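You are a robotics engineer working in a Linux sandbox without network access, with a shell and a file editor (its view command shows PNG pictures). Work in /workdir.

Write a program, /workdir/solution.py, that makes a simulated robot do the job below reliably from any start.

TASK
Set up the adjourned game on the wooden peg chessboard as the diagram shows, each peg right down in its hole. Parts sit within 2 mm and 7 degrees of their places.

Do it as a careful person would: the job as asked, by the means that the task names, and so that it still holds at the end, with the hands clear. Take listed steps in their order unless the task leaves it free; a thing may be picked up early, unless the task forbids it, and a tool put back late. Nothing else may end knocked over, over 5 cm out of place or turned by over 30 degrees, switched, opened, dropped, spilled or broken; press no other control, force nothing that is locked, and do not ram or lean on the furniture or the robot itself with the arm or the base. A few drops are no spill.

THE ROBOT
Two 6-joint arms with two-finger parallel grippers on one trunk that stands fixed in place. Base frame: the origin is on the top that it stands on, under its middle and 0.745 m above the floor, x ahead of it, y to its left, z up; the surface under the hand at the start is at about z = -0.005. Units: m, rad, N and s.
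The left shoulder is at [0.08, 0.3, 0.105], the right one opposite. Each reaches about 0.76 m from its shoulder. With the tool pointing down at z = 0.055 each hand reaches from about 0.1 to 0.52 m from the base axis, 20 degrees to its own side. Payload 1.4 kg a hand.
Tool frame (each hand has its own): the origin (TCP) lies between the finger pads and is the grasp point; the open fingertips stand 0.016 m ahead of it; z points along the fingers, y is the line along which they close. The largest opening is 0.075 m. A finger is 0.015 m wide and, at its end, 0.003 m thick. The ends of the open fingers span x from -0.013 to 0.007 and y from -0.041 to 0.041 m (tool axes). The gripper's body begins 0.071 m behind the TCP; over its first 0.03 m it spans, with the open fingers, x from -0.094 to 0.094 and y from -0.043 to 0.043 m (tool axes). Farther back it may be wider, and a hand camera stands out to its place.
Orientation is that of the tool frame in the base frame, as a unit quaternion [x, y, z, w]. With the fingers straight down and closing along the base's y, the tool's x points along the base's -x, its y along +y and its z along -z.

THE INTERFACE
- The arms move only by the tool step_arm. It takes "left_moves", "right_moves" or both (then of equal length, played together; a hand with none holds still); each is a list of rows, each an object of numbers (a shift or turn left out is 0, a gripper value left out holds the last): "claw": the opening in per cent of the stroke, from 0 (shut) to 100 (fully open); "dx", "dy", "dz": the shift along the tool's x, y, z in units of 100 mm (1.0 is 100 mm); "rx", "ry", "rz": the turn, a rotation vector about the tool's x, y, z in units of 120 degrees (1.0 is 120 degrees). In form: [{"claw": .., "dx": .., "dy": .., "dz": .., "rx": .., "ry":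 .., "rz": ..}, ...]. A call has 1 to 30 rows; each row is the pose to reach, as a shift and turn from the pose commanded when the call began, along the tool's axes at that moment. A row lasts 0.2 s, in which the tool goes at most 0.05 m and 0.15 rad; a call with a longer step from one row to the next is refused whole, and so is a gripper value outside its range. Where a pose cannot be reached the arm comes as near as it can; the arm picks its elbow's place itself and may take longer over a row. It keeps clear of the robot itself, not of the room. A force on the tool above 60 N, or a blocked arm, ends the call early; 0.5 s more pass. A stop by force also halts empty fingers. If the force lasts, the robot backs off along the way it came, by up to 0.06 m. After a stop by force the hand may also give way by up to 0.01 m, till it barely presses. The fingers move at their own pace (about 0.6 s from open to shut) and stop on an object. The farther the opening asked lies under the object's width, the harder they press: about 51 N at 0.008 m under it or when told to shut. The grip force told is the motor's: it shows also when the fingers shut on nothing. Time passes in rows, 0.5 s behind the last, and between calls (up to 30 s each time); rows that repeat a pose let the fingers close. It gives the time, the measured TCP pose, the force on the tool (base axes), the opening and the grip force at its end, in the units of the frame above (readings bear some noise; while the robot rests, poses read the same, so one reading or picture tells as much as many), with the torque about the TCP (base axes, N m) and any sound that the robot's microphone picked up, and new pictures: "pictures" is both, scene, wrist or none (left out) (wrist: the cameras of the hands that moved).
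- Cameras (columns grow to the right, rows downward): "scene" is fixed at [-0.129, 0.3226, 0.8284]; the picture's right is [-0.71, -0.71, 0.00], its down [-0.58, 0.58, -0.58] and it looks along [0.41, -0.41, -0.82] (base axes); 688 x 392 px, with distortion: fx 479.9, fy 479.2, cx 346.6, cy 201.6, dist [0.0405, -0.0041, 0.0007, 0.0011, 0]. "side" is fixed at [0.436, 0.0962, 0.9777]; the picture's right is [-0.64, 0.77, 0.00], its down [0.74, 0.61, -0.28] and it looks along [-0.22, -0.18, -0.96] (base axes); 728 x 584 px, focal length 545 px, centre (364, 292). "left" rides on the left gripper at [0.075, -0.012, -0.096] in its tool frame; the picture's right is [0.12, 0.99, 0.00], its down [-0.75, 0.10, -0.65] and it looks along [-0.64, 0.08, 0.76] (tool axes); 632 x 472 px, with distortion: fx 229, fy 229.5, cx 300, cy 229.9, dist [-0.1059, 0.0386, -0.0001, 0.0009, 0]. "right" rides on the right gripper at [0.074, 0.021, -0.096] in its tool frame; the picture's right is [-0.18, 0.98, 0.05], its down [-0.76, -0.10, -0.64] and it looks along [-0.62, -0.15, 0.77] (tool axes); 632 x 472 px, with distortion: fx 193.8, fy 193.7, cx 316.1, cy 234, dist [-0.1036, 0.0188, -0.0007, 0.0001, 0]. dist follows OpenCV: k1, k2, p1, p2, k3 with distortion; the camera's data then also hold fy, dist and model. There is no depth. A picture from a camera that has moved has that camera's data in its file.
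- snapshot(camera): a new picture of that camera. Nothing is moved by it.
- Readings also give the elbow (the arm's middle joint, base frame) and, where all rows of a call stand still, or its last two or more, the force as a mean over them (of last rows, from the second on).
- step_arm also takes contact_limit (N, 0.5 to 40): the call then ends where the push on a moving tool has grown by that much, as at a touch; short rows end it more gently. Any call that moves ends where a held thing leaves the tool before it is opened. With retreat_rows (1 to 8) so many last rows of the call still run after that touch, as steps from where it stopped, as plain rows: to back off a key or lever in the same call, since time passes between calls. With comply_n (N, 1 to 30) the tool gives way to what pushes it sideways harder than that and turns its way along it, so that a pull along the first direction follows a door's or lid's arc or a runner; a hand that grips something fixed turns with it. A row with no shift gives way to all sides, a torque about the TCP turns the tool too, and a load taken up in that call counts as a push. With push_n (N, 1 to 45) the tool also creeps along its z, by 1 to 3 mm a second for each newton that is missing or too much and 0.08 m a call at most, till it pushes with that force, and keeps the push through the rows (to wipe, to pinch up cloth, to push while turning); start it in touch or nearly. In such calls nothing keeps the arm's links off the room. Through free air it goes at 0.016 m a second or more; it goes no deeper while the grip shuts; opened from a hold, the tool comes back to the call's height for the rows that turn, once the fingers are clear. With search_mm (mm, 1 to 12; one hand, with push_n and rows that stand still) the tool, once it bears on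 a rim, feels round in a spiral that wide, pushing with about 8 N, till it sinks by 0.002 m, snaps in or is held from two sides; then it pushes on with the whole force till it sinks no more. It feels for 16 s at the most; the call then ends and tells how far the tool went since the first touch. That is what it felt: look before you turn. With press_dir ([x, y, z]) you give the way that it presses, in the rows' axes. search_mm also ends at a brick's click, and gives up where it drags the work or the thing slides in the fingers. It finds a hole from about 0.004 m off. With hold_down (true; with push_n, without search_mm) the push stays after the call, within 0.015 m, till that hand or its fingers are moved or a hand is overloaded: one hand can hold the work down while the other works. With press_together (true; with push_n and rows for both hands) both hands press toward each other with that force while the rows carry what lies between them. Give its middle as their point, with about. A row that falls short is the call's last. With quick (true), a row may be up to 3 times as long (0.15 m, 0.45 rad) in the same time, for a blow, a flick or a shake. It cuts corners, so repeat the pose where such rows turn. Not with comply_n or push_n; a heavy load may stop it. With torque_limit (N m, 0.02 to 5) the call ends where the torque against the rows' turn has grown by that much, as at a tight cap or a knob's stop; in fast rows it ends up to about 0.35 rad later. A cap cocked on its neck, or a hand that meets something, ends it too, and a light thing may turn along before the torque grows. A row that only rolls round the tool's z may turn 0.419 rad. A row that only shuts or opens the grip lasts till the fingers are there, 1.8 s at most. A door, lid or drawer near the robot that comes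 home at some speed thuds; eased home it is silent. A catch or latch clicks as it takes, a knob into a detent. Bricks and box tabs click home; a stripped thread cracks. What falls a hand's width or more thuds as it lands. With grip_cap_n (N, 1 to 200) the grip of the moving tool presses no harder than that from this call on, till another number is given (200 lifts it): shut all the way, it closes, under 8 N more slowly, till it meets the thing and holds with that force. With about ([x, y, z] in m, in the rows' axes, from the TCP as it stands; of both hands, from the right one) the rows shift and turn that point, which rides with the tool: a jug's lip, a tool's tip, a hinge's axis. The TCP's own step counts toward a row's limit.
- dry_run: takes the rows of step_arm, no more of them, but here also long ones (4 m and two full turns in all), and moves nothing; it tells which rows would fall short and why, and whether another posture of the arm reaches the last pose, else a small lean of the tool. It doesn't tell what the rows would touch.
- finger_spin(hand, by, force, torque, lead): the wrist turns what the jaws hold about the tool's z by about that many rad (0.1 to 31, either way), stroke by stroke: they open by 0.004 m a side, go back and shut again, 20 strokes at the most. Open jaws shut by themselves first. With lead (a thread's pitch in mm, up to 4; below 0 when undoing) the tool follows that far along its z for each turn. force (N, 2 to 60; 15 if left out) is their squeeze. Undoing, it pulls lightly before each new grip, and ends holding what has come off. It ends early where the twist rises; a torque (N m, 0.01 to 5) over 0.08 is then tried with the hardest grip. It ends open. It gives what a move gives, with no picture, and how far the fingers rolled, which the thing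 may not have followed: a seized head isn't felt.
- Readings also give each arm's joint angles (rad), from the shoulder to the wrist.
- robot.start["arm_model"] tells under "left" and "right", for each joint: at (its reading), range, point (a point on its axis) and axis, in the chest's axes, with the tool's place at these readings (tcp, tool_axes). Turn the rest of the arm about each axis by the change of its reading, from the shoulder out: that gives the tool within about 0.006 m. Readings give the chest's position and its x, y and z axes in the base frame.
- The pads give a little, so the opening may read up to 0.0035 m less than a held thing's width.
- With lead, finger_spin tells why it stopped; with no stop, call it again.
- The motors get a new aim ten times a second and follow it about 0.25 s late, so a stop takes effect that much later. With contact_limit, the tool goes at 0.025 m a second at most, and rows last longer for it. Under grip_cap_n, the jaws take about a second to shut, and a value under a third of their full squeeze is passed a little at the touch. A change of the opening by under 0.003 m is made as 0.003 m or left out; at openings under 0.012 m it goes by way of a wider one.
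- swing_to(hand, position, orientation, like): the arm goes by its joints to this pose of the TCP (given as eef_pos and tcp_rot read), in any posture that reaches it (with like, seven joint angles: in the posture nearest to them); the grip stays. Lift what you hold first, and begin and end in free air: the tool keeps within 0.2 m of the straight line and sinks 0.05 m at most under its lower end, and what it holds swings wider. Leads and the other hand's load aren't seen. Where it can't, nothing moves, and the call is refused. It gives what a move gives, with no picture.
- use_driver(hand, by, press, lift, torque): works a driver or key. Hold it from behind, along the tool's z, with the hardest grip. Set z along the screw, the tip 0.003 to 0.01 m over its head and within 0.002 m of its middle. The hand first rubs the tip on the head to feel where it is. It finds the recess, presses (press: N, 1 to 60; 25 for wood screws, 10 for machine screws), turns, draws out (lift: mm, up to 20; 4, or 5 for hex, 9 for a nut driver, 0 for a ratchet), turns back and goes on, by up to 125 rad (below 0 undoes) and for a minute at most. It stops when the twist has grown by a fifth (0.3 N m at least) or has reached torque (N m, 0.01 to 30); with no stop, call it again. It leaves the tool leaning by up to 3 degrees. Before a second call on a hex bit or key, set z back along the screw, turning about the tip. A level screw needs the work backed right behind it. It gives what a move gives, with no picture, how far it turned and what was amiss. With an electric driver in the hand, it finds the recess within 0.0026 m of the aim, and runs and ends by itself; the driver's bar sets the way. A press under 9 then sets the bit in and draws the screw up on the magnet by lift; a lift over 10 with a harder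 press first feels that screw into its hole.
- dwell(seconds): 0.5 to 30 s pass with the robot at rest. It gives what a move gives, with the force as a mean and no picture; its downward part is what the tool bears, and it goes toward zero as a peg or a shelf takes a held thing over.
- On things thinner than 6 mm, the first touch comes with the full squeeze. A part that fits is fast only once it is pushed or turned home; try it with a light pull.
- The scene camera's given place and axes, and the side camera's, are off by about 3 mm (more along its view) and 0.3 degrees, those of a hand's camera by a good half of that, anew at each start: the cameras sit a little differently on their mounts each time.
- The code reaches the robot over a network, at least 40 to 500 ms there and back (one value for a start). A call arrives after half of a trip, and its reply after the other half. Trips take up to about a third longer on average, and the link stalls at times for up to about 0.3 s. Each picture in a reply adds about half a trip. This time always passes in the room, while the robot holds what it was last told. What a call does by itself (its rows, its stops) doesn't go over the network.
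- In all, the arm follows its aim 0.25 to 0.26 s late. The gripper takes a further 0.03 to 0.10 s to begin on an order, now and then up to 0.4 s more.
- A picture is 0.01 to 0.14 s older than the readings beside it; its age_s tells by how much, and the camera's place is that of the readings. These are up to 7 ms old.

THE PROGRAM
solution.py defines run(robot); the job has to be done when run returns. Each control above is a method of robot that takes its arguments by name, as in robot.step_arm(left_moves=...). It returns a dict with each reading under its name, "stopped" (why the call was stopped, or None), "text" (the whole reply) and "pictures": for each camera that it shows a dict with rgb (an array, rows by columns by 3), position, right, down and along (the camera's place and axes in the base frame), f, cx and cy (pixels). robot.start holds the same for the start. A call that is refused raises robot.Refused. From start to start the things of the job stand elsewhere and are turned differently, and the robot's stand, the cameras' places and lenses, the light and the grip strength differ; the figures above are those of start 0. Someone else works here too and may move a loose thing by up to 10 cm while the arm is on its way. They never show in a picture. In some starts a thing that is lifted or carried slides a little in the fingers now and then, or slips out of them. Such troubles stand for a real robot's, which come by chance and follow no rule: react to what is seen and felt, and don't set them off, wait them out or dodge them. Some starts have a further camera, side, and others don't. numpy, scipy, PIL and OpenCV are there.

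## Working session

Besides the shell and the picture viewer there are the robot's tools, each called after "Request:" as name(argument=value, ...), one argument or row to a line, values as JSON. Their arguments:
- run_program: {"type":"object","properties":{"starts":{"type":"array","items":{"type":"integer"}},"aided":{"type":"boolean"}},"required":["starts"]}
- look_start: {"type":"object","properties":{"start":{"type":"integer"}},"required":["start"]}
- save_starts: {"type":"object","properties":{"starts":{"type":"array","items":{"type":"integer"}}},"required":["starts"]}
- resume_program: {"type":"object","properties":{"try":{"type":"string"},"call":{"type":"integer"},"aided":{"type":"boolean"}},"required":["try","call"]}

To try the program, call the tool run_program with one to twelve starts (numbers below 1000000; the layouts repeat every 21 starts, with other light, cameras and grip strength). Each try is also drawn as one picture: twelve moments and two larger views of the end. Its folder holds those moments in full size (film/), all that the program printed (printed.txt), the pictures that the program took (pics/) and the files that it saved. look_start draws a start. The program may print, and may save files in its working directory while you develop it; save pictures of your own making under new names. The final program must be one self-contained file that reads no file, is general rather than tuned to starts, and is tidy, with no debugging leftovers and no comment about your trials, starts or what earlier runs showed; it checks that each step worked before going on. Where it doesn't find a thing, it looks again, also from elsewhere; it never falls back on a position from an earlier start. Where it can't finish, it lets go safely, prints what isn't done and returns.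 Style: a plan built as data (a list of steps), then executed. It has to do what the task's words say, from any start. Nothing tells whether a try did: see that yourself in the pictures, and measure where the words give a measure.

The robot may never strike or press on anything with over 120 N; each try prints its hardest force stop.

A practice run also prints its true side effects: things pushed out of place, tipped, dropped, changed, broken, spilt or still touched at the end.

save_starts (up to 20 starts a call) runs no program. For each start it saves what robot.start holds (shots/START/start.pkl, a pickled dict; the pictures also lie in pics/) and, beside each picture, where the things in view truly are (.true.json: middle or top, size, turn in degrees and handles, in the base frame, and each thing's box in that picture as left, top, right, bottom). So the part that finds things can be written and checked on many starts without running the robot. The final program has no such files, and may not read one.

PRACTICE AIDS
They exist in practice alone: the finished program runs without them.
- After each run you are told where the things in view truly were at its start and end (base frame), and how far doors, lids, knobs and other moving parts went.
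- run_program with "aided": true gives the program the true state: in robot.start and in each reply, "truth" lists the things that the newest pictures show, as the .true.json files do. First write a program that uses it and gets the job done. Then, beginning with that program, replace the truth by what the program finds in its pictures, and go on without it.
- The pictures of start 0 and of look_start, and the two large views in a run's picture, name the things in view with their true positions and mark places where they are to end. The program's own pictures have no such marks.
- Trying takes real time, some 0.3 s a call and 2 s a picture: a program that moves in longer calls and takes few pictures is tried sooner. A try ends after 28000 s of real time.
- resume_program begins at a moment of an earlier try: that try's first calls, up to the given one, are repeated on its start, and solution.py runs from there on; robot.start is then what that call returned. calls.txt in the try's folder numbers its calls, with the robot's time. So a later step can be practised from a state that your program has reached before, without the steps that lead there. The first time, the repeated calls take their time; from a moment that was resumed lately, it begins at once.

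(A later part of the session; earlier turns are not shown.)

```bash
cd /workdir && cat src/45_pieces.py src/70_survey.py src/20_shapes.py
```

```text
# ---------------------------------------------------------------- finding pieces

# Weights of log red, green and blue that set a piece off from wood.
TONE = {"cream": (-2, 2.5, 0.5), "red": (1, -1, 0)}
# What a step in hue, to lighter and to darker counts toward a piece's edge.
EDGE_WEIGHTS = {"cream": ((-20, 17, 3), 7, 4.5), "red": ((9.4, -9.4, 0), 2.3, 3.3)}
# How far a fit may turn a piece about, and shift it along, its own axes.
LOOSE = (0.5, 0.5, 2, 0.01, 0.01, 0.01)
STANDING = (0.01, 0.01, 2, 0.01, 0.01, 0.001)
SEATED = (0.05, 0.05, 2, 0.01, 0.01, 0.005)
LEVEL = (0.01, 0.01, 0.2, 0.01, 0.01, 0.0005)       # in upright axes through its middle
PINCHED = (0.03, 0.1, 0.05, 0.002, 0.001, 0.003)    # in the tool's axes
SLIDING = (0.05, 0.2, 0.05, 0.004, 0.001, 0.006)    # likewise
QUICK = vec(3, 2.5, 2, 1) * MM
THOROUGH = vec(3, 2.5, 2, 1.5, 1, 0.8, 0.5) * MM


def surface_classes(view, scene):
    """For every second pixel: 0 unusable, 1 table, 2 dark wood, 3 foam, 4 light square."""
    rows, columns = view.free[::2, ::2].shape
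    eye = origin(view.pose)
    ahead = apply(view.pose, view.lens.coarse_rays)
    classes, nearest = np.ones(len(ahead), np.uint8), np.full(len(ahead), np.inf)
    for block in scene.blocks():
        share = block.entry(eye, ahead)
        classes[share < nearest] = 3 if block.size is FOAM_SIZE else 2
        nearest = np.minimum(nearest, share)
    on_board = apply(inv(scene.board), eye + (ahead - eye) * np.minimum(nearest, 9)[:, None]) / SQUARE
    classes[(abs(on_board) < 4).all(1) & (np.floor(on_board[:, :2]).sum(1) % 2 == 1)] = 4
    above_table = (eye[2] - ahead[:, 2]) * np.minimum(scene.card_box().entry(eye, ahead), 9) < eye[2]
    classes[np.isinf(nearest) & above_table] = 0
    return classes.reshape(rows, columns) * view.free[::2, ::2]


def mark_pieces(view, scene):
    """An image that rates each pixel as cream, as red and as usable at all, from 0 to 1."""
    classes = surface_classes(view, scene)
    colours = np.log(blur(view.rgb, 1.0)[::2, ::2] + 10)
    neutral = (np.indices(classes.shape).sum(0) % 2 * 255).astype(np.uint8)   # leaves a median alone
    marks = []
    for weights in TONE.values():
        tone = colours @ weights
        tone = np.clip(128 + 50 * (tone - np.median(tone[classes > 0])), 0, 255).astype(np.uint8)
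        ground = np.zeros_like(tone)
        for kind in (1, 2, 3, 4):
            own = classes == kind
            median = cv2.medianBlur(np.where(own, tone, neutral), 41 if kind == 1 else 31)
            ground[own] = median[own]
        ground = cv2.dilate(ground, np.ones((3, 3), np.uint8))
        marks.append(np.clip((tone - 1.0 * ground) / 10 - 0.5, 0, 1))
    marks[0] *= colours.max(-1) - colours[..., 0] < 0.25        # neither green nor blue
    return np.dstack(marks + [ndimage.binary_erosion(classes)]).astype(np.float32)


def votes(views, scene, points):
    """For each point, the share of the views that see cream there, and red."""
    total, weights = np.zeros(points.shape[:-1] + (2,)), np.full(points.shape[:-1], 4.0)
    for view in views:
        local = apply(inv(view.pose), points)
        marks = sample(view.marks, view.lens.pixels(local) / 2)
        weight = marks[..., 2] * (local[..., 2] > 0.3 * length(local)) / length(local) ** 2 \
            * scene.in_sight(origin(view.pose), points)
        total += weight[..., None] * marks[..., :2]
        weights += weight
    return total / weights[..., None]


def best_views(views, scene, point, count):
    """The views that show a point from nearest and from the most different sides."""
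    around = point + vec(*combinations([-0.012, 0.012], [-0.012, 0.012], [0, 0.025]))
    sights = np.array([origin(view.pose) - point for view in views]).reshape(-1, 3)
    gain = np.array([(view.shows(around) & scene.in_sight(origin(view.pose), around)).mean() ** 2
                     * view.lens.focal[0] for view in views]) / length(sights)
    gain, chosen = np.where(gain > 300, gain, 0), []
    while len(chosen) < count and gain.any():
        best = gain.argmax()
        chosen.append(views[best])
        gain *= np.clip(0.5 + length(unit(sights) - unit(sights[best])), 0, 1)
        gain[best] = 0
    return chosen


def trace_rod(views, scene, seed, colour):
    """Middle, upward direction and length of the coloured stick that passes by the seed."""
    span = np.arange(-0.06, 0.061, 0.0025)
    cells = np.array([grid(span + seed[0], span + seed[1], z) for z in np.arange(0.003, 0.085, 0.0025)])
    share = votes(views, scene, cells)[..., COLOURS.index(colour)]
    share /= np.clip(share[length(cells - seed) < 0.006].mean() + 0.1, 0.5, 1)
    labels = ndimage.label(share > 0.55, np.ones((3, 3, 3)))[0]
    near = labels[(length(cells - seed) < 0.006) & (labels > 0)]
    if not len(near):
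        return None
    own = labels == np.bincount(near).argmax()
    points, weights = cells[own], share[own] - 0.45
    ends = np.random.default_rng(0).choice(points, (2, 300, 1), p=weights / weights.sum())
    ends[0] = seed + np.clip(ends[0] - seed, -0.004, 0.004)
    apart = length(np.cross(points - ends[0], unit(ends[1] - ends[0] + 1e-6)))
    apart = apart[(np.exp(-(apart / 0.008) ** 4) @ weights).argmax()]
    for _ in range(4):
        inner = weights * np.exp(-(apart / 0.009) ** 4) + 1e-9
        middle = inner @ points / inner.sum()
        axis = np.linalg.eigh((points - middle).T * inner @ (points - middle))[1][:, 2]
        apart = length(np.cross(points - middle, axis))
    along = (points[apart < 0.009] - middle) @ axis
    if len(along) < 50:
        return None
    low, high = np.percentile(along, [1, 99])
    return middle + axis * (low + high) / 2, axis * np.sign(axis[2] + 1e-9), high - low


def outline(piece, view):
    """Points of the piece's frame that lie on its outline in the view, and the outward normals."""
    local = inv(view.pose) @ piece.frame
    corners = apply(local, np.vstack(PARTS[piece.kind]))
    flat = corners[:, :2] / np.maximum(corners[:, 2:], 0.02)
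    zoom = 200 / np.ptp(flat, axis=0).max()
    low = flat.min(0) - 3 / zoom
    canvas = np.zeros((207, 207), np.uint8)
    for part in np.split((flat - low) * zoom, np.cumsum([len(part) for part in PARTS[piece.kind]])[:-1]):
        fill_hull(canvas, part)
    contour = max(cv2.findContours(canvas, cv2.RETR_EXTERNAL, cv2.CHAIN_APPROX_NONE)[0], key=len)[:, 0]
    contour = ndimage.gaussian_filter1d(contour / zoom + low, 2, axis=0, mode="wrap")
    points = vec(*contour.T, 1)
    pixels = view.lens.pixels(points)
    tangents = np.roll(pixels, -1, 0) - np.roll(pixels, 1, 0)
    run = np.cumsum(length(tangents)) / 2
    picks = np.searchsorted(run, np.arange(0, run[-1], 1.5))
    depths = corners[cKDTree(flat).query(contour[picks])[1], 2:]
    return apply(inv(local), points[picks] * depths), unit(tangents[picks] @ [[0, 1], [-1, 0]])


def find_edges(view, colour, pixels, normals, reach):
    """Offset along each normal to the piece's edge, and how distinct that edge is (0 to 1)."""
    steps = np.arange(-np.ceil(3 * reach) - 7, np.ceil(3 * reach) + 8) / 2
    lines = pixels[:, None] + steps[:, None] * normals[:, None]
    levels = ndimage.gaussian_filter1d(np.log(sample(view.smooth, lines) + 200), 1, 0, mode="wrap")
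    drop = ndimage.correlate1d(levels, [1, 1, 0, -1, -1], 1)
    hue, lighter, darker = EDGE_WEIGHTS[colour]
    light = drop @ [0.3, 0.55, 0.15]
    drop = drop @ hue + np.maximum(lighter * light, -darker * light)
    before, middle, after, steps = drop[:, 4:-6], drop[:, 5:-5], drop[:, 6:-4], steps[5:-5]
    marks = sample(view.marks, lines / 2)
    own, usable = marks[..., COLOURS.index(colour)], marks[..., 2]
    strength = np.tanh(np.maximum(middle, 0)) * (middle >= np.maximum(before, after)) \
        * (1 - 0.4 * (usable * (1 - own))[:, 1:-9]) * (1 - 0.7 * (usable * own)[:, 10:])
    best = np.arange(len(pixels)), (strength * np.exp(-0.5 * (steps / reach) ** 2)).argmax(1)
    fraction = np.clip(peak_offset(before[best], middle[best], after[best]), -0.5, 0.5)
    return steps[best[1]] + fraction / 2, strength[best]


def fit_piece(piece, views, scene, spread, reaches=THOROUGH, about=None, slack=0.001):
    """Moves a piece until its outline lies on the edges in the views, and scores it.

    spread is how far it may turn about and shift along its own axes, or those of the frame
    about. reaches is how far edges are sought in each round, slack how far a camera may be off.
    """
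    start = frame = piece.frame if about is None else about
    within, offsets = inv(frame) @ piece.frame, np.zeros((len(views), 2))
    stiffness = np.append(spread, np.full(offsets.size, slack)) ** -2.0
    for reach in reaches:
        moved = inv(start) @ frame
        matrix = np.diag(stiffness)
        pull = -stiffness * np.concatenate([rotation_vector(moved), origin(moved), offsets.ravel()])
        matches = []
        for k, view in enumerate(views):
            points, normals = outline(piece, view)
            points, local = apply(within, points), inv(view.pose) @ frame
            scale = view.lens.focal[0] / length(origin(local))
            pixels, *probes = view.lens.pixels(apply(local, points + np.eye(4)[:, None, 1:] * 1e-5))
            slopes = ((probes - pixels) * normals).sum(-1).T / 1e-5
            slopes = np.hstack([np.cross(points, slopes), slopes, normals * scale])
            pixels += offsets[k] * scale
            sight = origin(view.pose), apply(frame, points)
            seen = (sample(view.free, pixels + normals) > 0) & scene.in_sight(*sight) \
                & ~scene.overlapped(*sight, piece)
            tolerance = np.hypot(reach * scale, 0.8)
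            errors, strength = find_edges(view, piece.colour, pixels, normals, tolerance)
            weights = seen * strength ** 2 / (2 * tolerance ** 2 + 1.5 * errors ** 2)
            own = np.r_[:6, 6 + 2 * k:8 + 2 * k]
            matrix[np.ix_(own, own)] += slopes.T * weights @ slopes
            pull[own] += slopes.T * weights @ errors
            matches.extend((strength * np.exp(-(errors / np.hypot(0.0005 * scale, 0.6)) ** 2))[seen])
        change = 1.3 * np.linalg.solve(matrix, pull)
        frame = frame @ nudge(change[:6])
        offsets += change[6:].reshape(-1, 2)
        piece = replace(piece, frame=frame @ within, score=np.sum(matches) / (len(matches) + 10))
    return piece


def frame_along(axis, position=np.zeros(3)):
    """A frame with this z axis whose x axis is level."""
    tilt = np.arccos(np.clip(axis[2], -1, 1))
    return pose(position=position) @ turn(Z, heading(axis) + np.pi / 2) @ turn(X, tilt)


def first_guesses(scene, kind, seed, middle, axis, extent):
    """Frames in which a piece may make up this stick, each with the freedom its fit is to have."""
    if axis[2] > 0.6 or extent < 0.03:
        foot = middle + axis * (seed[2] - middle[2]) / axis[2] if axis[2] > 0.9 else seed
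        ground = scene.surface(foot)
        yield from ((shift(*foot[:2], z), STANDING) for z in {ground, max(ground - PEG, 0)})
    if 0.25 < axis[2] < 0.97:
        low = min(extent / 2 + 0.004, (middle[2] - 0.002) / axis[2])
        yield frame_along(axis, middle - axis * low), LOOSE
    if axis[2] < 0.8 and abs(HEIGHT[kind] - 0.008 - extent) < 0.02:
        for way in (axis, -axis):
            yield frame_along(way, middle - way * (HEIGHT[kind] / 2 + 0.001)), LOOSE


def identify(views, scene, colour, kinds, seed):
    """The best fit of each kind of piece to what shows at the seed."""
    rod, fits = trace_rod(views, scene, seed, colour), {}
    for kind in kinds if rod else ():
        rolls = np.arange(0, 360, 45 if kind == "knight" else 360) * DEG
        tries = [(fit_piece(Piece(colour, kind, frame @ turn(Z, roll)), views[:5], scene, spread, QUICK), spread)
                 for frame, spread in first_guesses(scene, kind, seed, *rod) for roll in rolls]
        if tries:
            piece, spread = max(tries, key=lambda entry: entry[0].score * scene.footing(entry[0]))
            fits[kind] = fit_piece(piece, views, scene, spread)
            fits[kind].score *= scene.footing(fits[kind])
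    return fits


def find_candidates(views, scene, points, sought):
    """Whatever looks like one of the sought pieces over these points, each as its fits by kind."""
    ground = points + Z * scene.surface(points)[..., None]
    cells = ground + np.arange(0.008, 0.045, 0.007)[:, None, None, None] * Z
    shares = ndimage.gaussian_filter(votes(views, scene, cells), (0.5, 1, 1, 0))
    shares[1] = np.maximum(shares[1], 1.3 * shares.mean(0))      # a column: a piece that stands
    cells, shares = cells[:3], shares[:3]
    shares[..., [not any(colour == own for own, _ in sought) for colour in COLOURS]] = 0
    for solid in [*scene.pieces, *POLE, *ARM_STANDS, scene.card_box(), *scene.connectors()]:
        shares[solid.distance(cells) < 0.004] = 0
    candidates, found, sure = [], list(scene.pieces), 0
    while shares.max() > (0.55 if sure >= len(sought) else 0.2):
        *cell, shade = np.unravel_index(shares.argmax(), shares.shape)
        seed, colour = cells[tuple(cell)], COLOURS[shade]
        shares[length(cells - seed) < 0.014, shade] = 0
        near = best_views(views, scene, seed, 8)
        fits = identify(near, scene, colour, {kind for own, kind in sought if own == colour}, seed)
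        best = max(fits.values(), key=lambda piece: piece.score, default=None)
        if best and best.score > 0.17 and all(piece.distance(best.middle) > 0.002 for piece in found):
            shares[best.distance(cells) < 0.009, shade] = 0
            candidates.append(fits)
            found.append(best)
            sure += best.score > 0.25
    return candidates


def assign(candidates, sought):
    """The pieces that best account for the candidates, each with its lead over another reading."""
    table = np.array([[fits[kind].score if kind in fits and fits[kind].colour == colour else 0
                       for fits in candidates] + [0] * len(sought) for colour, kind in sought])

    def total(scores):
        return scores[linear_sum_assignment(-scores)].sum()

    chosen = []
    for row, column in zip(*linear_sum_assignment(-table)):
        if table[row, column] > 0:
            without = table.copy()
            without[[entry == sought[row] for entry in sought], column] = -1
            lead = (total(table) - total(without)) / table[row, column]
            chosen.append((candidates[column][sought[row][1]], lead))
    return chosen


# ---------------------------------------------------------------- choosing viewpoints

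def viewing_postures(arm, count=1500):
    """Random postures in free air from which the camera looks down or ahead."""
    q = arm.random.uniform([-1.7, -0.3, 0.8, 0.2, -1.0, -2.0], [1.7, 0.9, 2.2, 1.5, 1.0, 2.0],
                           (12 * count, 6))
    tool = arm.tool_at(q)
    x, y, z = origin(tool).T
    q = q[(x > 0.08) & (z > 0.1) & (z < 0.34) & (tool[:, 2, 2] < -0.3)][:2 * count]
    margin = 0.012 if len(arm.sightings) > 2 else 0.029
    return q[arm.scene.clearance(arm, q, STROKE, arm.held, SAFE_HEIGHT, alone=True) > margin][:count]


def choose_views(arms, points, normal, distance, count, enough=0.0):
    """Postures that together show the points from about this distance and from several sides.

    Fewer than count are chosen once a further view would add less than enough per point.
    """
    points = np.reshape(points, (-1, 3))
    owners, postures, quality, directions = [], [], [], []
    for arm in arms:
        q = viewing_postures(arm)
        camera = arm.tool_at(q) @ arm.mount
        free = cv2.erode(arm.free_picture(STROKE), np.ones((25, 25), np.uint8))
        sight = origin(camera)[:, None] - points
        facing = np.clip((unit(sight) @ normal - 0.4) / 0.3, 0, 1)
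        nearness = np.minimum(distance * np.sqrt(arm.lens.focal[0] / 230) / length(sight), 1) ** 3
        owners += [arm] * len(q)
        postures.extend(q)
        quality.extend(arm.lens.shows(apply(inv(camera), points), free) * facing * nearness)
        directions.extend(unit(sight).astype(np.float32))
    quality, directions = np.array(quality), np.array(directions)
    gain, chosen = quality.copy(), []
    for _ in range(count):
        best = gain.sum(1).argmax()
        if gain[best].mean() <= enough:
            break
        chosen.append((owners[best], postures[best]))
        alike = np.clip(1 - length(directions - directions[best]) / 0.6, 0, 1)
        gain *= 1 - quality[best] ** 0.5 * (0.45 + 0.55 * alike)
    return sorted(chosen, key=lambda choice: (choice[0].hand, choice[1][5]))


# ---------------------------------------------------------------- shapes

SQUARE = 0.026
BOARD_SIZE = np.array([0.236, 0.236, 0.022])
RACK_SIZE = np.array([0.156, 0.08, 0.014])
FOAM_SIZE = np.array([0.132, 0.096, 0.014])
CARD_SQUARE = 0.0324
CARD_LEAN = 60 * DEG
PEG = 0.009
COLOURS = ("cream", "red")

# Turned outlines as (height over the peg's tip, radius) in mm.
FOOT = [(0, 1.3), (4, 2.75), (8.9, 2.75), (9, 9.7), (11.6, 10), (13.6, 8.3), (15.2, 8.5),
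        (17.2, 6.7)]
PROFILES = {kind: np.array(FOOT + upper) * MM for kind, upper in {
    "pawn": [(20, 4.9), (25.9, 3.7), (26, 6.1), (27.5, 6.1), (28.3, 3.3), (30.2, 4.9),
             (33.3, 5.7), (36.2, 4.9), (38.2, 2.9), (39, 0.5)],
    "rook": [(32.5, 5.8), (34, 7.4), (45, 7.4)],
    "knight": [(19, 6.7)],
    "bishop": [(20, 5.4), (31.7, 3.9), (32, 6.8), (33.5, 6.8), (34, 3.7), (37, 5.4), (41, 6.15),
               (45, 4.6), (49.3, 1.4), (50.4, 1.8), (52, 0.5)],
    "queen": [(20.5, 5.5), (37.2, 4.1), (37.5, 7), (39, 7), (39.5, 4.2), (44, 5), (51, 6.9),
              (52.5, 6.7), (53.8, 1.4), (55.5, 1.7), (57, 0.5)],
    "king": [(20.5, 5.7), (39.7, 4.3), (40, 7), (41.5, 7), (42, 4.5), (46, 5.2), (53, 6.7),
             (54.1, 6), (55.3, 1.8), (60, 2.4), (64, 1.4)]}.items()}
# The knight's head: convex (forward, height) outlines in mm of a slab 10 mm thick.
HORSE = [[(-6.4, 19), (-7.6, 29), (-7.2, 33.6), (1.9, 31.2), (6.4, 23.5), (6.4, 19)],
         [(-7.4, 31), (-6.9, 36), (-3.9, 42.7), (2, 47), (3.3, 43.8), (1.9, 31)],
         [(0, 34), (3.3, 43.8), (9.9, 36.4), (10, 34), (8, 33)]]
KINDS = tuple(PROFILES)
HEIGHT = {kind: PROFILES[kind][-1, 0] for kind in KINDS} | {"knight": 0.047}


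def convex_parts(kind):
    """Point sets whose convex hulls together make up a piece."""
    angles = np.linspace(0, 2 * np.pi, 24, endpoint=False)
    rings = [vec(r * np.cos(angles), r * np.sin(angles), h) for h, r in PROFILES[kind]]
    parts = [np.vstack(pair) for pair in zip(rings, rings[1:])]
    if kind == "knight":
        parts += [np.array([(x, y, z) for x, z in part for y in (-5, 5)]) * MM for part in HORSE]
    return parts


PARTS = {kind: convex_parts(kind) for kind in KINDS}


@dataclass(eq=False)
class Piece:
    """A chessman. Its frame has the origin at the peg's tip, z up its axis, x to a knight's nose."""
    colour: str
    kind: str
    frame: np.ndarray
    score: float = 0.0

    def __str__(self):
        return f"{self.colour} {self.kind}"

    @property
    def axis(self):
        return self.frame[:3, 2]

    @property
    def middle(self):
        return self.at(HEIGHT[self.kind] / 2)

    @property
    def upright(self):
        return self.axis[2] > np.cos(25 * DEG)

    def at(self, height):
        return origin(self.frame) + np.multiply.outer(height, self.axis)

    def moved(self, transform):
        return replace(self, frame=transform @ self.frame)

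    def spheres(self):
        heights = np.linspace(0.002, HEIGHT[self.kind] - 0.005, 7)
        return self.at(heights), np.interp(heights, [0.002, 0.008, 0.014, 0.02],
                                           [0.003, 0.01, 0.01, 0.007])

    def distance(self, points):
        x, y, z = np.moveaxis(apply(inv(self.frame), points), -1, 0)
        radial, top = np.hypot(x, y), HEIGHT[self.kind]
        head = np.hypot(np.maximum(abs(x - 0.0012) - 0.004, 0), y) - 0.0055 \
            if self.kind == "knight" else radial - 0.007
        parts = ((radial - 0.003, 0.0, PEG), (radial - 0.01, PEG, 0.015), (head, 0.015, top))
        return np.min([rounded_max(out, np.maximum(low - z, z - high))
                       for out, low, high in parts], 0)


def rounded_max(*gaps):
    """Signed distance to a solid from the distances beyond its perpendicular faces."""
    return np.sqrt(sum(np.maximum(g, 0) ** 2 for g in gaps)) + np.minimum(np.max(gaps, 0), 0)


@dataclass
class Box:
    """A block whose frame lies in the middle of its top face."""
    frame: np.ndarray
    size: np.ndarray

    def distance(self, points):
        half = np.asarray(self.size) / 2
        beyond = abs(apply(inv(self.frame), points) + Z * half) - half
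        return rounded_max(*np.moveaxis(beyond, -1, 0))

    def entry(self, eye, points):
        """At which share of the way from the eye to each point the box is hit; else infinity."""
        half = np.asarray(self.size) / 2
        start, way = apply(inv(self.frame), eye) + Z * half, (points - eye) @ self.frame[:3, :3] + 1e-12
        middle, depth = -start / way, half / abs(way)
        enter, leave = (middle - depth).max(-1), (middle + depth).min(-1)
        return np.where((0 < enter) & (enter < leave), enter, np.inf)


@dataclass
class Rod:
    start: np.ndarray
    end: np.ndarray
    radius: float

    def distance(self, points):
        span, offset = self.end - self.start, points - self.start
        along = np.clip((offset * span).sum(-1) / (span * span).sum(-1), 0, 1)
        return length(offset - along[..., None] * span) - self.radius


# A finger's section along the tool's z: (z, back edge x, thickness). Its front is flat.
FINGER = np.array([(-55, -94, 26), (-45, -80, 21.5), (-38, -65, 18.5), (-22, -45, 11.7),
                   (-11, -33.7, 7), (16, -6, 2.7)]) * MM
FINGER_FRONT = 0.007
FINGER_TIP = 0.016
STROKE = 0.075
# Spheres (x, y, z, radius) round the gripper's body, its motor and the camera's bracket.
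HAND_BODY = np.array([(x, y, -74, 19) for x in (-8, -32, -56, -79) for y in (-30, 0, 30)]
                     + [(-44, 0, -z, 34) for z in (105, 135, 166)]
                     + [(x, 0, -100, 10) for x in (10, 30, 50)]) * MM


def finger_points(opening, levels, spacing):
    """Points on both faces of the finger on the tool's +y side."""
    points = []
    for z in levels:
        back, thickness = (np.interp(z, FINGER[:, 0], FINGER[:, k]) for k in (1, 2))
        count = 2 + int((FINGER_FRONT - back) / (spacing + 0.2 * (FINGER_TIP - z)))
        points += [(x, opening / 2 + y, z) for x in np.linspace(back, FINGER_FRONT, count)
                   for y in (0, thickness)]
    return np.array(points)
```

```bash
cd /workdir && cat src/10_geometry.py src/30_view.py; cat dev/devlog.py dev/hooks.py dev/rn.py dev/hv.py dev/fl.sh dev/ed.py build.py
```

```text
"""Sets up the position that the diagram shows on the peg chessboard.

Everything is measured with the two hand cameras. The world frame lies close to the base
frame, with z = 0 on the table; the board's checker pattern ties both arms to it.
Lengths are in metres and angles in radians unless a comment says otherwise.
"""
import itertools
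from collections import Counter
from collections.abc import Callable
from contextlib import suppress
from copy import copy
from dataclasses import dataclass, replace
from functools import cache, cached_property, partial

import cv2
import numpy as np
from scipy import ndimage
from scipy.optimize import least_squares, linear_sum_assignment
from scipy.spatial import cKDTree
from scipy.spatial.transform import Rotation

MM = 1e-3
DEG = np.pi / 180
X, Y, Z = np.eye(3)
inv = np.linalg.inv


class Failed(Exception):
    """A step did not have the result it should have."""


class OutOfReach(Failed):
    """A step was given up before it touched anything."""


# ---------------------------------------------------------------- geometry

def length(v):
    return np.sqrt(np.einsum("...i,...i", v, v))


def unit(v):
    return v / (length(v)[..., None] + 1e-12)


def vec(*parts):
    return np.stack(np.broadcast_arrays(*parts), -1).astype(float)


def pose(rotation=np.eye(3), position=np.zeros(3)):
    """Homogeneous transform; leading axes of the arguments give a stack of them."""
    shape = np.broadcast_shapes(np.shape(rotation)[:-2], np.shape(position)[:-1])
    result = np.zeros(shape + (4, 4))
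    result[..., :3, :3], result[..., :3, 3], result[..., 3, 3] = rotation, position, 1
    return result


def shift(x=0.0, y=0.0, z=0.0):
    return pose(position=vec(x, y, z))


def turn(axis, angle):
    cross = np.cross(np.eye(3), axis)
    angle = np.asarray(angle, float)[..., None, None]
    return pose(np.eye(3) + np.sin(angle) * cross + (1 - np.cos(angle)) * (cross @ cross))


def nudge(six):
    """Transform from a rotation vector followed by a shift."""
    return pose(cv2.Rodrigues(np.array(six[:3], float))[0], six[3:])


def rotation_vector(frame):
    return Rotation.from_matrix(frame[..., :3, :3]).as_rotvec()


def origin(frame):
    return frame[..., :3, 3]


def apply(frame, points):
    """Points of a frame in its parent; a stack of frames takes a list of points."""
    offset = origin(frame) if frame.ndim == 2 else origin(frame)[..., None, :]
    return np.asarray(points) @ np.swapaxes(frame[..., :3, :3], -1, -2) + offset


def heading(v):
    return np.arctan2(v[..., 1], v[..., 0])


def grid(xs, ys, z=0.0):
    """Points of a plane, as rows (y) by columns (x) by 3."""
    return vec(np.asarray(xs)[None, :], np.asarray(ys)[:, None], z)


def combinations(*choices):
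    """One flat array per list of choices, covering every combination."""
    return [a.ravel() for a in np.meshgrid(*choices, indexing="ij")]


# ---------------------------------------------------------------- arm kinematics

HANDS = ("left", "right")
ARM_BASE = {"left": np.array([0.06, 0.3, 0.0]), "right": np.array([0.06, -0.3, 0.0])}
SHOULDER = (0.02, 0.105)            # outward and upward from the arm's base
UPPER_ARM = 0.264
FOREARM = np.hypot(0.245, 0.06)
FOREARM_BEND = np.arctan2(0.06, 0.245)
WRIST_LINK = 0.074
WRIST_CENTRE = np.array([-0.044, 0.0, -0.1663])     # in the tool frame
DOWN = np.diag([-1.0, 1.0, -1.0, 1.0])
# Joints: swivel, shoulder, elbow, wrist pitch, wrist side tilt, roll.
JOINT_MIN = np.array([-2.2, -1.5, 0.45, -1.53, -1.45, -2.04])
JOINT_MAX = np.array([2.2, 2.0, 3.0, 1.53, 1.45, 2.04])
DEAD_BAND = np.array([5, 15, 9, 13, 10, 8]) * 1e-3    # how far friction lets a joint trail


def forward(q):
    """Tool pose, and the places of shoulder, elbow and both wrist joints, from the arm's base."""
    swivel, shoulder, elbow, pitch, side, roll = np.moveaxis(np.asarray(q, float), -1, 0)
    pitch = shoulder + elbow + pitch
    out, up = SHOULDER
    joints = []
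    for link, angle in ((0.0, shoulder), (UPPER_ARM, shoulder),
                        (FOREARM, shoulder + elbow - FOREARM_BEND), (WRIST_LINK, pitch)):
        out, up = out + link * np.sin(angle), up + link * np.cos(angle)
        joints.append(vec(out * np.cos(swivel), out * np.sin(swivel), up))
    tool = turn(Z, swivel) @ turn(Y, pitch - np.pi) @ turn(X, side) @ turn(Z, roll) @ DOWN
    tool[..., :3, 3] = joints[-1] - tool[..., :3, :3] @ WRIST_CENTRE
    return tool, np.stack(joints, -2)


def inverse(tool):
    """Joint angles for a tool pose given from the arm's base; see joint_margin for validity."""
    wrist = origin(tool) + tool[..., :3, :3] @ WRIST_CENTRE
    swivel = heading(wrist)
    m = turn(Z, -swivel) @ tool @ DOWN
    pitch = np.arctan2(m[..., 0, 2], m[..., 2, 2])
    side = -np.arcsin(np.clip(m[..., 1, 2], -1, 1))
    roll = np.arctan2(m[..., 1, 0], m[..., 1, 1])
    out = length(wrist[..., :2]) + WRIST_LINK * np.sin(pitch) - SHOULDER[0]
    up = wrist[..., 2] + WRIST_LINK * np.cos(pitch) - SHOULDER[1]
    cosine = (out ** 2 + up ** 2 - UPPER_ARM ** 2 - FOREARM ** 2) / (2 * UPPER_ARM * FOREARM)
    bend = np.arccos(np.clip(cosine, -1, 1))
    shoulder = np.arctan2(out, up) - np.arctan2(FOREARM * np.sin(bend),
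                                                UPPER_ARM + FOREARM * np.cos(bend))
    elbow = bend + FOREARM_BEND
    return vec(swivel, shoulder, elbow, pitch + np.pi - shoulder - elbow, side, roll)


def joint_margin(q):
    """Angle left to the nearest joint limit; below zero the pose is out of reach."""
    return np.minimum(q - JOINT_MIN, JOINT_MAX - q).min(-1)


# ---------------------------------------------------------------- pictures

class Lens:
    """A hand camera's optics."""

    def __init__(self, picture):
        self.focal = np.array([picture["f"], picture.get("fy", picture["f"])], float)
        self.centre = np.array([picture["cx"], picture["cy"]], float)
        self.distortion = np.array(picture.get("dist", np.zeros(5)), float)
        self.shape = np.shape(picture["rgb"])[:2]
        self.matrix = np.array([[self.focal[0], 0, self.centre[0]],
                                [0, self.focal[1], self.centre[1]], [0, 0, 1]])
        self.widest = 3.0       # the largest slope of a ray for which the distortion model holds
        slopes = np.linspace(0, self.widest, 100)
        growing = np.diff(self.pixels(vec(slopes, 0, 1))[:, 0]) > 0.2 * slopes[1] * self.focal[0]
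        self.widest = slopes[np.argmin(np.append(growing, False))]
        self.coarse_rays = self.rays(grid(range(0, self.shape[1], 2), range(0, self.shape[0], 2))[..., :2])

    def pixels(self, points):
        depth = np.maximum(points[..., 2], length(points[..., :2]) / self.widest + 1e-9)
        x, y = points[..., 0] / depth, points[..., 1] / depth
        k1, k2, p1, p2, k3 = self.distortion
        r2 = x * x + y * y
        gain = 1 + r2 * (k1 + r2 * (k2 + r2 * k3)) + 2 * (p1 * y + p2 * x)
        return np.stack([x * gain + p2 * r2, y * gain + p1 * r2], -1) * self.focal + self.centre

    def rays(self, pixels):
        """Points at depth 1 that show at these pixels."""
        flat = cv2.undistortPointsIter(np.asarray(pixels, float).reshape(-1, 1, 2), self.matrix,
                                       self.distortion, None, None, (3, 40, 1e-4))[:, 0]
        return vec(flat[:, 0], flat[:, 1], 1)

    def shows(self, points, free):
        """Whether points of the camera's frame fall on the free part of the picture."""
        ahead = length(points[..., :2]) < self.widest * points[..., 2]
        return ahead & (sample(free, self.pixels(points)) > 0.99)


def sample(image, pixels):
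    """The image's values at pixel positions of any array shape."""
    flat = np.asarray(pixels, np.float32).reshape(-1, 2)
    padded = np.pad(flat, ((0, 256 - len(flat) % 256), (0, 0))).reshape(-1, 256, 2)
    values = cv2.remap(image, padded, None, cv2.INTER_LINEAR)
    channels = image.shape[2:]
    return values.reshape(-1, *channels)[:len(flat)].reshape(pixels.shape[:-1] + channels)


def blur(image, sigma):
    return cv2.GaussianBlur(np.asarray(image, np.float32), (0, 0), sigma)


def fill_hull(image, pixels, value=1):
    corners = np.round(np.clip(pixels, -5000, 5000) * 16).astype(np.int32)
    cv2.fillConvexPoly(image, cv2.convexHull(corners), value, shift=4)


class View:
    """A picture from a hand camera together with the arm's posture."""

    def __init__(self, arm, picture):
        self.arm, self.lens = arm, arm.lens
        self.rgb = np.asarray(picture["rgb"], np.uint8)
        self.q = inverse(inv(arm.stand) @ camera_pose(picture) @ inv(arm.given_mount))
        self.lead, self.opening = arm.aim - self.q, arm.opening
        self.board_in_camera = None
        self.refresh()

    def refresh(self):
        """Takes over the arm's latest calibration."""
        self.tool = self.arm.tool_at(self.q, self.lead)
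        self.pose = self.tool @ self.arm.mount
        self.free = self.arm.free_picture(self.opening)

    def sample(self, image, points):
        """The image's values at world points, and whether each point is in the picture."""
        local = apply(inv(self.pose), points)
        return sample(image, self.lens.pixels(local)), self.lens.shows(local, self.free)

    def shows(self, points):
        return self.lens.shows(apply(inv(self.pose), points), self.free)

    def tied_to(self, board):
        """This view with its pose taken from the board, which is the more exact near the board."""
        if self.board_in_camera is None or board_shift(self.pose @ self.board_in_camera, board) > 0.01:
            return self
        tied = copy(self)
        tied.pose, tied.smooth, tied.marks = board @ inv(self.board_in_camera), self.smooth, self.marks
        return tied

    def range_to(self, frame):
        return length(origin(frame) - origin(self.pose))

    @cached_property
    def smooth(self):
        return blur(self.rgb, 0.6)

    @cached_property
    def marks(self):
        return mark_pieces(self, self.arm.scene)

    def grey(self):
        return self.rgb[..., :2].mean(-1, dtype=np.float32)


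def camera_pose(picture):
    axes = np.array([picture["right"], picture["down"], picture["along"]]).T
    return pose(Rotation.from_matrix(axes).as_matrix(), picture["position"])


# ---------------------------------------------------------------- checker patterns

def best_checker(view, planes, square, reach, head_start=0):
    """The best place for an 8 by 8 pattern that lies square in one of the planes.

    A plane's own origin is ahead by head_start, where a square that matches counts about 7.
    """
    step = square / 5
    span = np.arange(-reach // step, reach // step + 1) * step
    wave = np.sin(np.pi * np.arange(-20, 21) / 5).astype(np.float32)
    flat = np.full(41, 0.35, np.float32)
    image, best = np.log(blur(view.grey(), 0.8) + 10), (-np.inf, None)
    for plane in planes:
        values, seen = view.sample(image, apply(plane, grid(span, span)))
        contrast = values - blur(values * seen, 3.5) / (blur(seen, 3.5) + 1e-6)
        score = -cv2.sepFilter2D(np.tanh(contrast / 0.08) * seen, -1, wave, wave) \
            - cv2.sepFilter2D(seen.astype(np.float32), -1, flat, flat)
        score[np.ix_(span == 0, span == 0)] += head_start
        row, column = np.unravel_index(score.argmax(), score.shape)
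        if score[row, column] > best[0]:
            best = score[row, column], plane @ shift(span[column], span[row])
    return best[1]


def peak_offset(before, middle, after):
    return (after - before) / (2 * (2 * middle - before - after) + 1e-9)


def fit_corners(view, frame, square, least=12):
    """Refines a pattern's pose on its inner corners; None if too few of them are found."""
    step, half = square / 36, 9
    edge = np.tanh(np.arange(-half, half + 1) / 1.5).astype(np.float32)
    corners = grid(np.arange(-3, 4), np.arange(-3, 4)).reshape(-1, 3)
    local, image = inv(view.pose) @ frame, view.grey()
    for reach, threshold in ((14, 0.75), (6, 0.8), (3, 0.88)):
        span = np.arange(-half - reach, half + reach + 1) * step
        visible = corners[view.lens.shows(apply(local, corners * square), view.free)]
        places, found = [], []
        for corner in visible:
            patch = sample(image, view.lens.pixels(apply(local, corner * square + grid(span, span))))
            sign = 1 if corner.sum() % 2 else -1
            match = cv2.matchTemplate(patch, sign * np.outer(edge, edge), cv2.TM_CCOEFF_NORMED)
            y, x = np.unravel_index(match.argmax(), match.shape)
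            if match[y, x] > threshold and 0 < min(x, y) and max(x, y) < 2 * reach:
                offset = vec(x + peak_offset(*match[y, x - 1:x + 2]) - reach,
                             y + peak_offset(*match[y - 1:y + 2, x]) - reach, 0)
                places.append(corner * square)
                found.append(corner * square + offset * step)
        if len(places) < (least if reach == 3 else 6):
            return None
        pixels = view.lens.pixels(apply(local, found))
        fit = least_squares(
            lambda six: (view.lens.pixels(apply(local @ nudge(six), places)) - pixels).ravel(),
            np.zeros(6), loss="soft_l1", f_scale=0.3, x_scale=[1, 1, 1, 0.1, 0.1, 0.1], max_nfev=30)
        local = local @ nudge(fit.x)
    spread = np.linalg.eigvalsh(np.cov(np.array(places)[:, :2].T))[0] ** 0.5
    return view.pose @ local if np.median(abs(fit.fun)) < 0.3 and spread > 0.6 * square else None


def find_checker(view, planes, square):
    """Pose of an 8 by 8 pattern (x along the ranks, a1 dark) near one of the planes, or None."""
    frame = fit_corners(view, best_checker(view, planes, square, 0.45), square)
    if frame is None:
        return None
    frame = best_checker(view, [frame, frame @ turn(Z, np.pi / 2)], square, 0.3)
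    return fit_corners(view, frame, square, least=20)


def sight_board(view, known, trusted):
    """The board's pose as the view shows it, or None. A trusted pose is tried first."""
    if trusted:
        board = fit_corners(view, known, SQUARE)
        if board is not None:
            board = best_checker(view, [board], SQUARE, 0.25, head_start=25)
            if board_shift(known, levelled_board(board)) < 0.004 + 0.01 * view.range_to(board):
                return board
    yaw, height = combinations(np.arange(0, 90, 4) * DEG, [0.022] if trusted else [0.005, 0.03])
    middle = (0.33, 0.0) if known is None else origin(known)[:2]
    board = find_checker(view, shift(*middle, height) @ turn(Z, yaw), SQUARE)
    if board is None or board[2, 2] < np.cos(12 * DEG):
        return None
    if trusted and view.pose[2, 3] - board[2, 3] < 0.6 * view.range_to(board):
        return None         # too flat a sight to tell where the squares end
    return board @ turn(Z, np.pi * (known is not None and board[:3, 0] @ known[:3, 0] < 0))


def levelled_board(frame):
    return shift(*origin(frame)[:2], BOARD_SIZE[2]) @ turn(Z, heading(frame[:3, 0]))


def board_shift(before, after):
    """How far the squares of the board lie apart between two poses, at most."""
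    corners = grid([-0.1, 0.1], [-0.1, 0.1])
    return length(apply(before, corners) - apply(after, corners)).max()


# ==== dev logging (not part of the final program)
import pickle as _pickle, time as _time, traceback as _tb, sys as _sys, copy as _copy, os as _os
_LOG = dict(calls=[], views=[], events=[]); _G = dict(job=None, truth=[], base=0)
_G.update(t0=_time.time(), fails=0); _MAXT, _MAXF = 2700, 3
class _Abort(BaseException): pass
class _Rec:
    def __init__(s, r): s._r = r; s.start = r.start; s.Refused = r.Refused
    def __getattr__(s, n):
        def f(**k):
            try: r = getattr(s._r, n)(**k)
            except s.Refused as e: _LOG['calls'].append((n, k, str(e))); print('REFUSED', n, str(e)[:200]); raise
            _LOG['calls'].append((n, k, dict(r, truth=r.get('truth') if n == 'snapshot' else None, pictures={h: dict(p, rgb=None) for h, p in r['pictures'].items()})))
            if _time.time() - _G['t0'] > _MAXT or _G['fails'] > _MAXF: raise _Abort()
            if r.get('truth') and n == 'snapshot': _G['truth'] = r['truth']
            t = r['text'].split('time_s')[0].strip()
            if n != 'snapshot' and t and 'every row' not in t: print('  [robot]', t[:200])
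            return r
        return f
_init, _refresh = View.__init__, View.refresh
def _vinit(s, *a):
    s.meta = dict(n=len(_LOG['views']), call=len(_LOG['calls']), tag=_sys._getframe(2).f_code.co_name, hand=a[0].hand, held=_pk(a[0].held), pieces=[_pk(p) for p in a[0].scene.pieces]); s.n = s.meta['n']
    _LOG['views'].append(s.meta); _init(s, *a)
def _vrefresh(s):
    _refresh(s); s.meta.update(pose=s.pose, tool=s.tool, q=s.q, lead=s.lead, opening=s.opening, board_in_camera=s.board_in_camera, terms=s.arm.terms, board=s.arm.scene.board)
View.__init__, View.refresh = _vinit, _vrefresh
_pk = lambda p: p and (p.colour, p.kind, p.frame, p.score)
_print = print
def print(*a):
    a = ('c%d v%d' % (len(_LOG['calls']) + _G['base'], len(_LOG['views']) - 1), *a)
    _G['fails'] += str(a[1]).startswith('Trying')
    with open('notes.txt', 'a') as f: _print(*a, file=f)
    if _sys._getframe(1).f_code.co_name != 'note': _print(*a)
np.set_printoptions(precision=1, suppress=True, linewidth=200)
def _terr(p):
    "error of a piece against the truth"
    for t in _G['truth']:
        if 'chessboard' in t['name']: _G['tb'] = t
    b, sc = _G.get('tb'), _G['job'].scene
    T = [t for t in _G['truth'] if t['name'].startswith(f'{p.colour} peg {p.kind}')]
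    if not b or not T: return ''
    k = np.round((heading(sc.board[:3, 0]) - b['yaw'] * DEG) / (np.pi / 2)); W = sc.board @ turn(Z, -k * np.pi / 2) @ inv(shift(*b['centre'][:2], b['centre'][2] + .011) @ turn(Z, b['yaw'] * DEG))
    t = min(T, key=lambda t: length(apply(W, t['centre']) - p.middle))
    yaw = ' yaw %.0f' % ((t['yaw'] - b['yaw'] - k * 90 + 180) % 360 - 180) if p.kind == 'knight' else ''
    return yaw + f" err{(p.middle - apply(W, t['centre'])) / MM} tilt {np.degrees(np.arccos(min(1, p.axis[2]))):.0f}/{t['tilt']}"
def note(tag, *a):
    if tag in ('pick', 'put', 'check'):
        d = (a[1].middle - a[0].middle) / MM
        if tag != 'check' or a[1].score < .3 or length(d) > 1.5: print(' ', tag, a[0], 'score %.2f>%.2f' % (a[0].score, a[1].score), 'd', d, _terr(a[1]))
    elif tag == 'held': print('  held score %.2f' % a[1].score, 'dtip', a[2].tool[:3, :3].T @ (a[1].at(0) - a[0].at(0)) / MM, 'sl %.0f' % (slant_of(a[1].moved(inv(a[2].tool))) / DEG), 'w %.1f' % (a[2].opening / MM), _terr(a[1]))
    elif tag == 'found': print('found', ' '.join('%s%s:%.2f/%.2f' % (p.colour[0], p.kind[:2], p.score, l) for p, l in a[0]))
    elif tag == 'move':
        m = a[0]; print('MOVE', m.piece, 'abcdefgh'[a[1][0]] + str(a[1][1] + 1), m.arm.hand, 'cost %.1f' % m.cost, 'h%.0f slant%.0f' % (m.grip.height / MM, m.grip.slant / DEG), 'pad', m.grip.pad[::2] / MM, 'w%.0f' % (m.grip.width / MM), 'open %.0f' % (m.pick.opening / MM), 'swing' * (m.swing_to is not None), 'stopover' * (len(m.places) > 1), 'at', m.piece.middle / MM)
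    elif tag == 'trace': print(_tb.format_exc()); _G['fails'] += 1
    elif tag == 'left':
        if a[0]: print('  LEFT', a[0], a[0].middle / MM, a[0].axis)
    else: print(' ', tag, *a)
_fill = Job.fill
def _sfill(s, sq):
    r = [a.robot for a in s.arms]
    for a in s.arms: a.robot = None
    st = dict(scene={k: v for k, v in vars(s.scene).items() if k not in ('arms', 'pieces', 'trays')}, trays=[(b.frame, b.size is FOAM_SIZE) for b in s.scene.trays], pieces=[_pk(p) for p in s.scene.pieces], position=s.position,
              arms=[{k: v for k, v in vars(a).items() if k in ('terms', 'sightings', 'aim', 'q', 'opening', 'motor_angles', 'given_mount', 'random', 'rest')} for a in s.arms])
    for a, x in zip(s.arms, r): a.robot = x
    _os.makedirs('ck', exist_ok=True); _pickle.dump(st, open('ck/%d.pkl' % (len(_LOG['calls']) + _G['base']), 'wb'))
    return _fill(s, sq)
Job.fill = _sfill
_jinit = Job.__init__
def _ji(s, r): _G['job'] = s; _jinit(s, r)
Job.__init__ = _ji
exec(open('/workdir/dev/hooks.py').read())
_run = run
def run(robot):
    t = _time.time(); c = _time.process_time()
    try: _run(_Rec(robot))
    except _Abort: print('ABORTED; open', len(_G['job'].open_squares()))
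    finally:
        sc = _G['job'].scene
        _pickle.dump(dict(start=robot.start, calls=_LOG['calls'], views=_LOG['views'], board=sc.board, site=sc.site, card=sc.card, trays=[(b.frame, b.size) for b in sc.trays], terms={a.hand: a.terms for a in sc.arms}), open('log.pkl', 'wb'))
        import resource; print('real %.0f cpu %.0f MB %.0f' % (_time.time() - t, _time.process_time() - c, resource.getrusage(0).ru_maxrss / 1e3))
_MAXT, _MAXF = 3300, 3
"loads a logged run (016 on) as View objects of the current code"
import pickle,numpy as np,cv2,time,sys
from common import sheet,crop
from sol import *
import sol as S
from data import text,show,POS,align
np.set_printoptions(precision=1,suppress=True,linewidth=200)
class Run:
    def __init__(s,run):
        s.dir=f'/workdir/runs/{run}'; L=s.L=pickle.load(open(s.dir+'/log.pkl','rb')); s.base=L.get('base',0)
        sc=s.sc=Scene(); sc.board=L['board']; sc.card=L['card']; sc.anchored=True; sc.site=L.get('site',origin(sc.board))
        sc.trays=[Box(b[0],FOAM_SIZE if b[1][0]<.14 else RACK_SIZE) for b in L['trays']]
        import glob,os
        F=sorted((f for f in glob.glob(s.dir+'/pics/*.png') if not os.path.basename(f).startswith('000_')),key=lambda f:int(os.path.basename(f).split('_')[0]))
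        C=[i+1+s.base for i,c in enumerate(L['calls']) if c[0]=='snapshot']; s.pic=dict(zip(C,F[-len(C):]))
        it=iter(range(1,9))
        class R:
            start=L['start']; Refused=KeyboardInterrupt
            def __getattr__(_,n): return lambda **k: s.reply(next(it)+s.base)
        r=R(); sc.arms=[Arm(r,h,sc) for h in HANDS]; s.A=dict(zip(HANDS,sc.arms))
        for a in sc.arms: a.terms=L['terms'][a.hand]; a.q=a.aim=REST
        for a in sc.arms: a.choose_rest(); a.q=a.aim=a.rest
    def call(s,c): return s.L['calls'][c-1-s.base]
    def reply(s,c):
        n,k,r=s.call(c)[:3]
        if n=='snapshot':
            h=k['camera']; r=dict(r,pictures={h:dict(r['pictures'][h],rgb=cv2.imread(s.pic[c])[...,::-1].copy())})
        return r
    def view(s,n,state=True):
        m=s.L['views'][n]; a=s.A[m['hand']]; a.aim=m['q']+m['lead']; a.q=m['q']; a.opening=m['opening']; a.terms=m['terms']
        a.held=m['held'] and Piece(*m['held'])
        v=View(a,s.reply(m['call']+s.base)['pictures'][a.hand]); v.tag=m['tag']; v.n=n; v.call=m['call']+s.base; v.board_in_camera=m['board_in_camera']; v.m=m
        v.pose,v.tool=m['pose'],m['tool']
        if state: s.sc.pieces=[Piece(*p) for p in m['pieces']]; s.sc.board=m['board']
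        v.truth=s.call(v.call)[2].get('truth'); return v
    def q(s,c,h):
        r=s.call(c)[2]; a=s.A[h]
        return inverse(inv(a.stand)@pose(Rotation.from_quat(r[h+'_tcp_rot']).as_matrix(),r[h+'_eef_pos']))
    def aims(s):
        "commanded pose (base frame) of each hand after each call"
        A={h:None for h in HANDS}; out={}
        for i,(n,k,r,*_) in enumerate(s.L['calls']):
            if isinstance(r,str): continue
            if n=='swing_to': A[k['hand']]=pose(Rotation.from_quat(k['orientation']).as_matrix(),k['position'])
            for h in HANDS:
                if n=='step_arm' and h+'_moves' in k:
                    w=k[h+'_moves'][-1]; A[h]=A[h]@nudge([w.get(x,0)*120*DEG for x in('rx','ry','rz')]+[w.get(x,0)*.1 for x in('dx','dy','dz')])
                    if r['stopped']: A[h]=pose(Rotation.from_quat(r[h+'_tcp_rot']).as_matrix(),r[h+'_eef_pos'])
            out[i+1+s.base]=dict(A)
        return out
    def trace(s,c0,c1):
        AA=s.aims()
        for c in range(c0,c1+1):
            n,k,r=s.call(c)[:3]
            if n=='snapshot': print(c,'snap',k['camera']); continue
            if n=='dry_run' or isinstance(r,str): print(c,n,(r if isinstance(r,str) else r['text'])[:100]); continue
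            h=k.get('hand') or [h for h in HANDS if h+'_moves' in k][0]; a=s.A[h]; q=s.q(c,h); aim=inverse(inv(a.stand)@AA[c][h])
            print(c,n[:5],h[0],len(k.get(h+'_moves',[])),'p',np.round(origin(a.tool_at(q))/MM).astype(int),'q',np.round(q*100).astype(int),'lag',np.round((aim-q)*1e3).astype(int),'F',np.round(r[h+'_force']).astype(int),'w%.0f'%(r[h+'_grip_width']/MM),(r['stopped'] or '')[:40])
from rn import *
import sys
ims=[]
for arg in sys.argv[1:]:
    r,ns=arg.split(':'); R=Run(r)
    for n in map(int,ns.split(',')):
        v=R.view(n); nx=R.L['views'][n+1]['held'] or v.m['held']; p=Piece(*nx).moved(v.tool)
        ims.append(show(v,p,260,f'{r[9:]} v{n} {p.kind}',r=.032))
sheet(ims,5,'/workdir/v/hv.png')
#!/bin/bash
# the notes of each failed move
for r in "$@"; do echo "== $r"; awk '/MOVE/{buf=""} {buf=buf $0 "\n"} /Trying|LEFT|Could not/{ if ($0 !~ /too near the robot/) printf "%s", buf; buf=""}' /workdir/runs/$r/notes.txt | sed 's/  */ /g; s/\[ /[/g; s/ \]/]/g' | cut -c1-140; done
import glob
def sub(a,b,n=1):
    hits=[f for f in glob.glob('/workdir/src/*.py') if a in open(f).read()]
    assert len(hits)==1,(len(hits),a[:80])
    s=open(hits[0]).read(); assert s.count(a)==n,(s.count(a),a[:80]); open(hits[0],'w').write(s.replace(a,b))
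def span(a,z,b):
    "replace from a up to (not including) z; z None = to the end of the file"
    hits=[f for f in glob.glob('/workdir/src/*.py') if a in open(f).read()]
    assert len(hits)==1,(len(hits),a[:80])
    s=open(hits[0]).read(); assert s.count(a)==1,a; i=s.index(a); j=len(s) if z is None else s.index(z,i+1); open(hits[0],'w').write(s[:i]+b+s[j:])
import glob,sys
s=''.join(open(f).read() for f in sorted(glob.glob('/workdir/src/*.py')))
import re
clean=re.sub(r'\n *note\(.*','',s)
open('/workdir/dev/sol.py','w').write(clean)
dev=s+open('/workdir/dev/devlog.py').read().replace("exec(open('/workdir/dev/hooks.py').read())",open('/workdir/dev/hooks.py').read())
open('/workdir/dev/soldev.py','w').write(dev)
if 'lib' not in sys.argv: open('/workdir/solution.py','w').write(clean if 'final' in sys.argv else dev)
```

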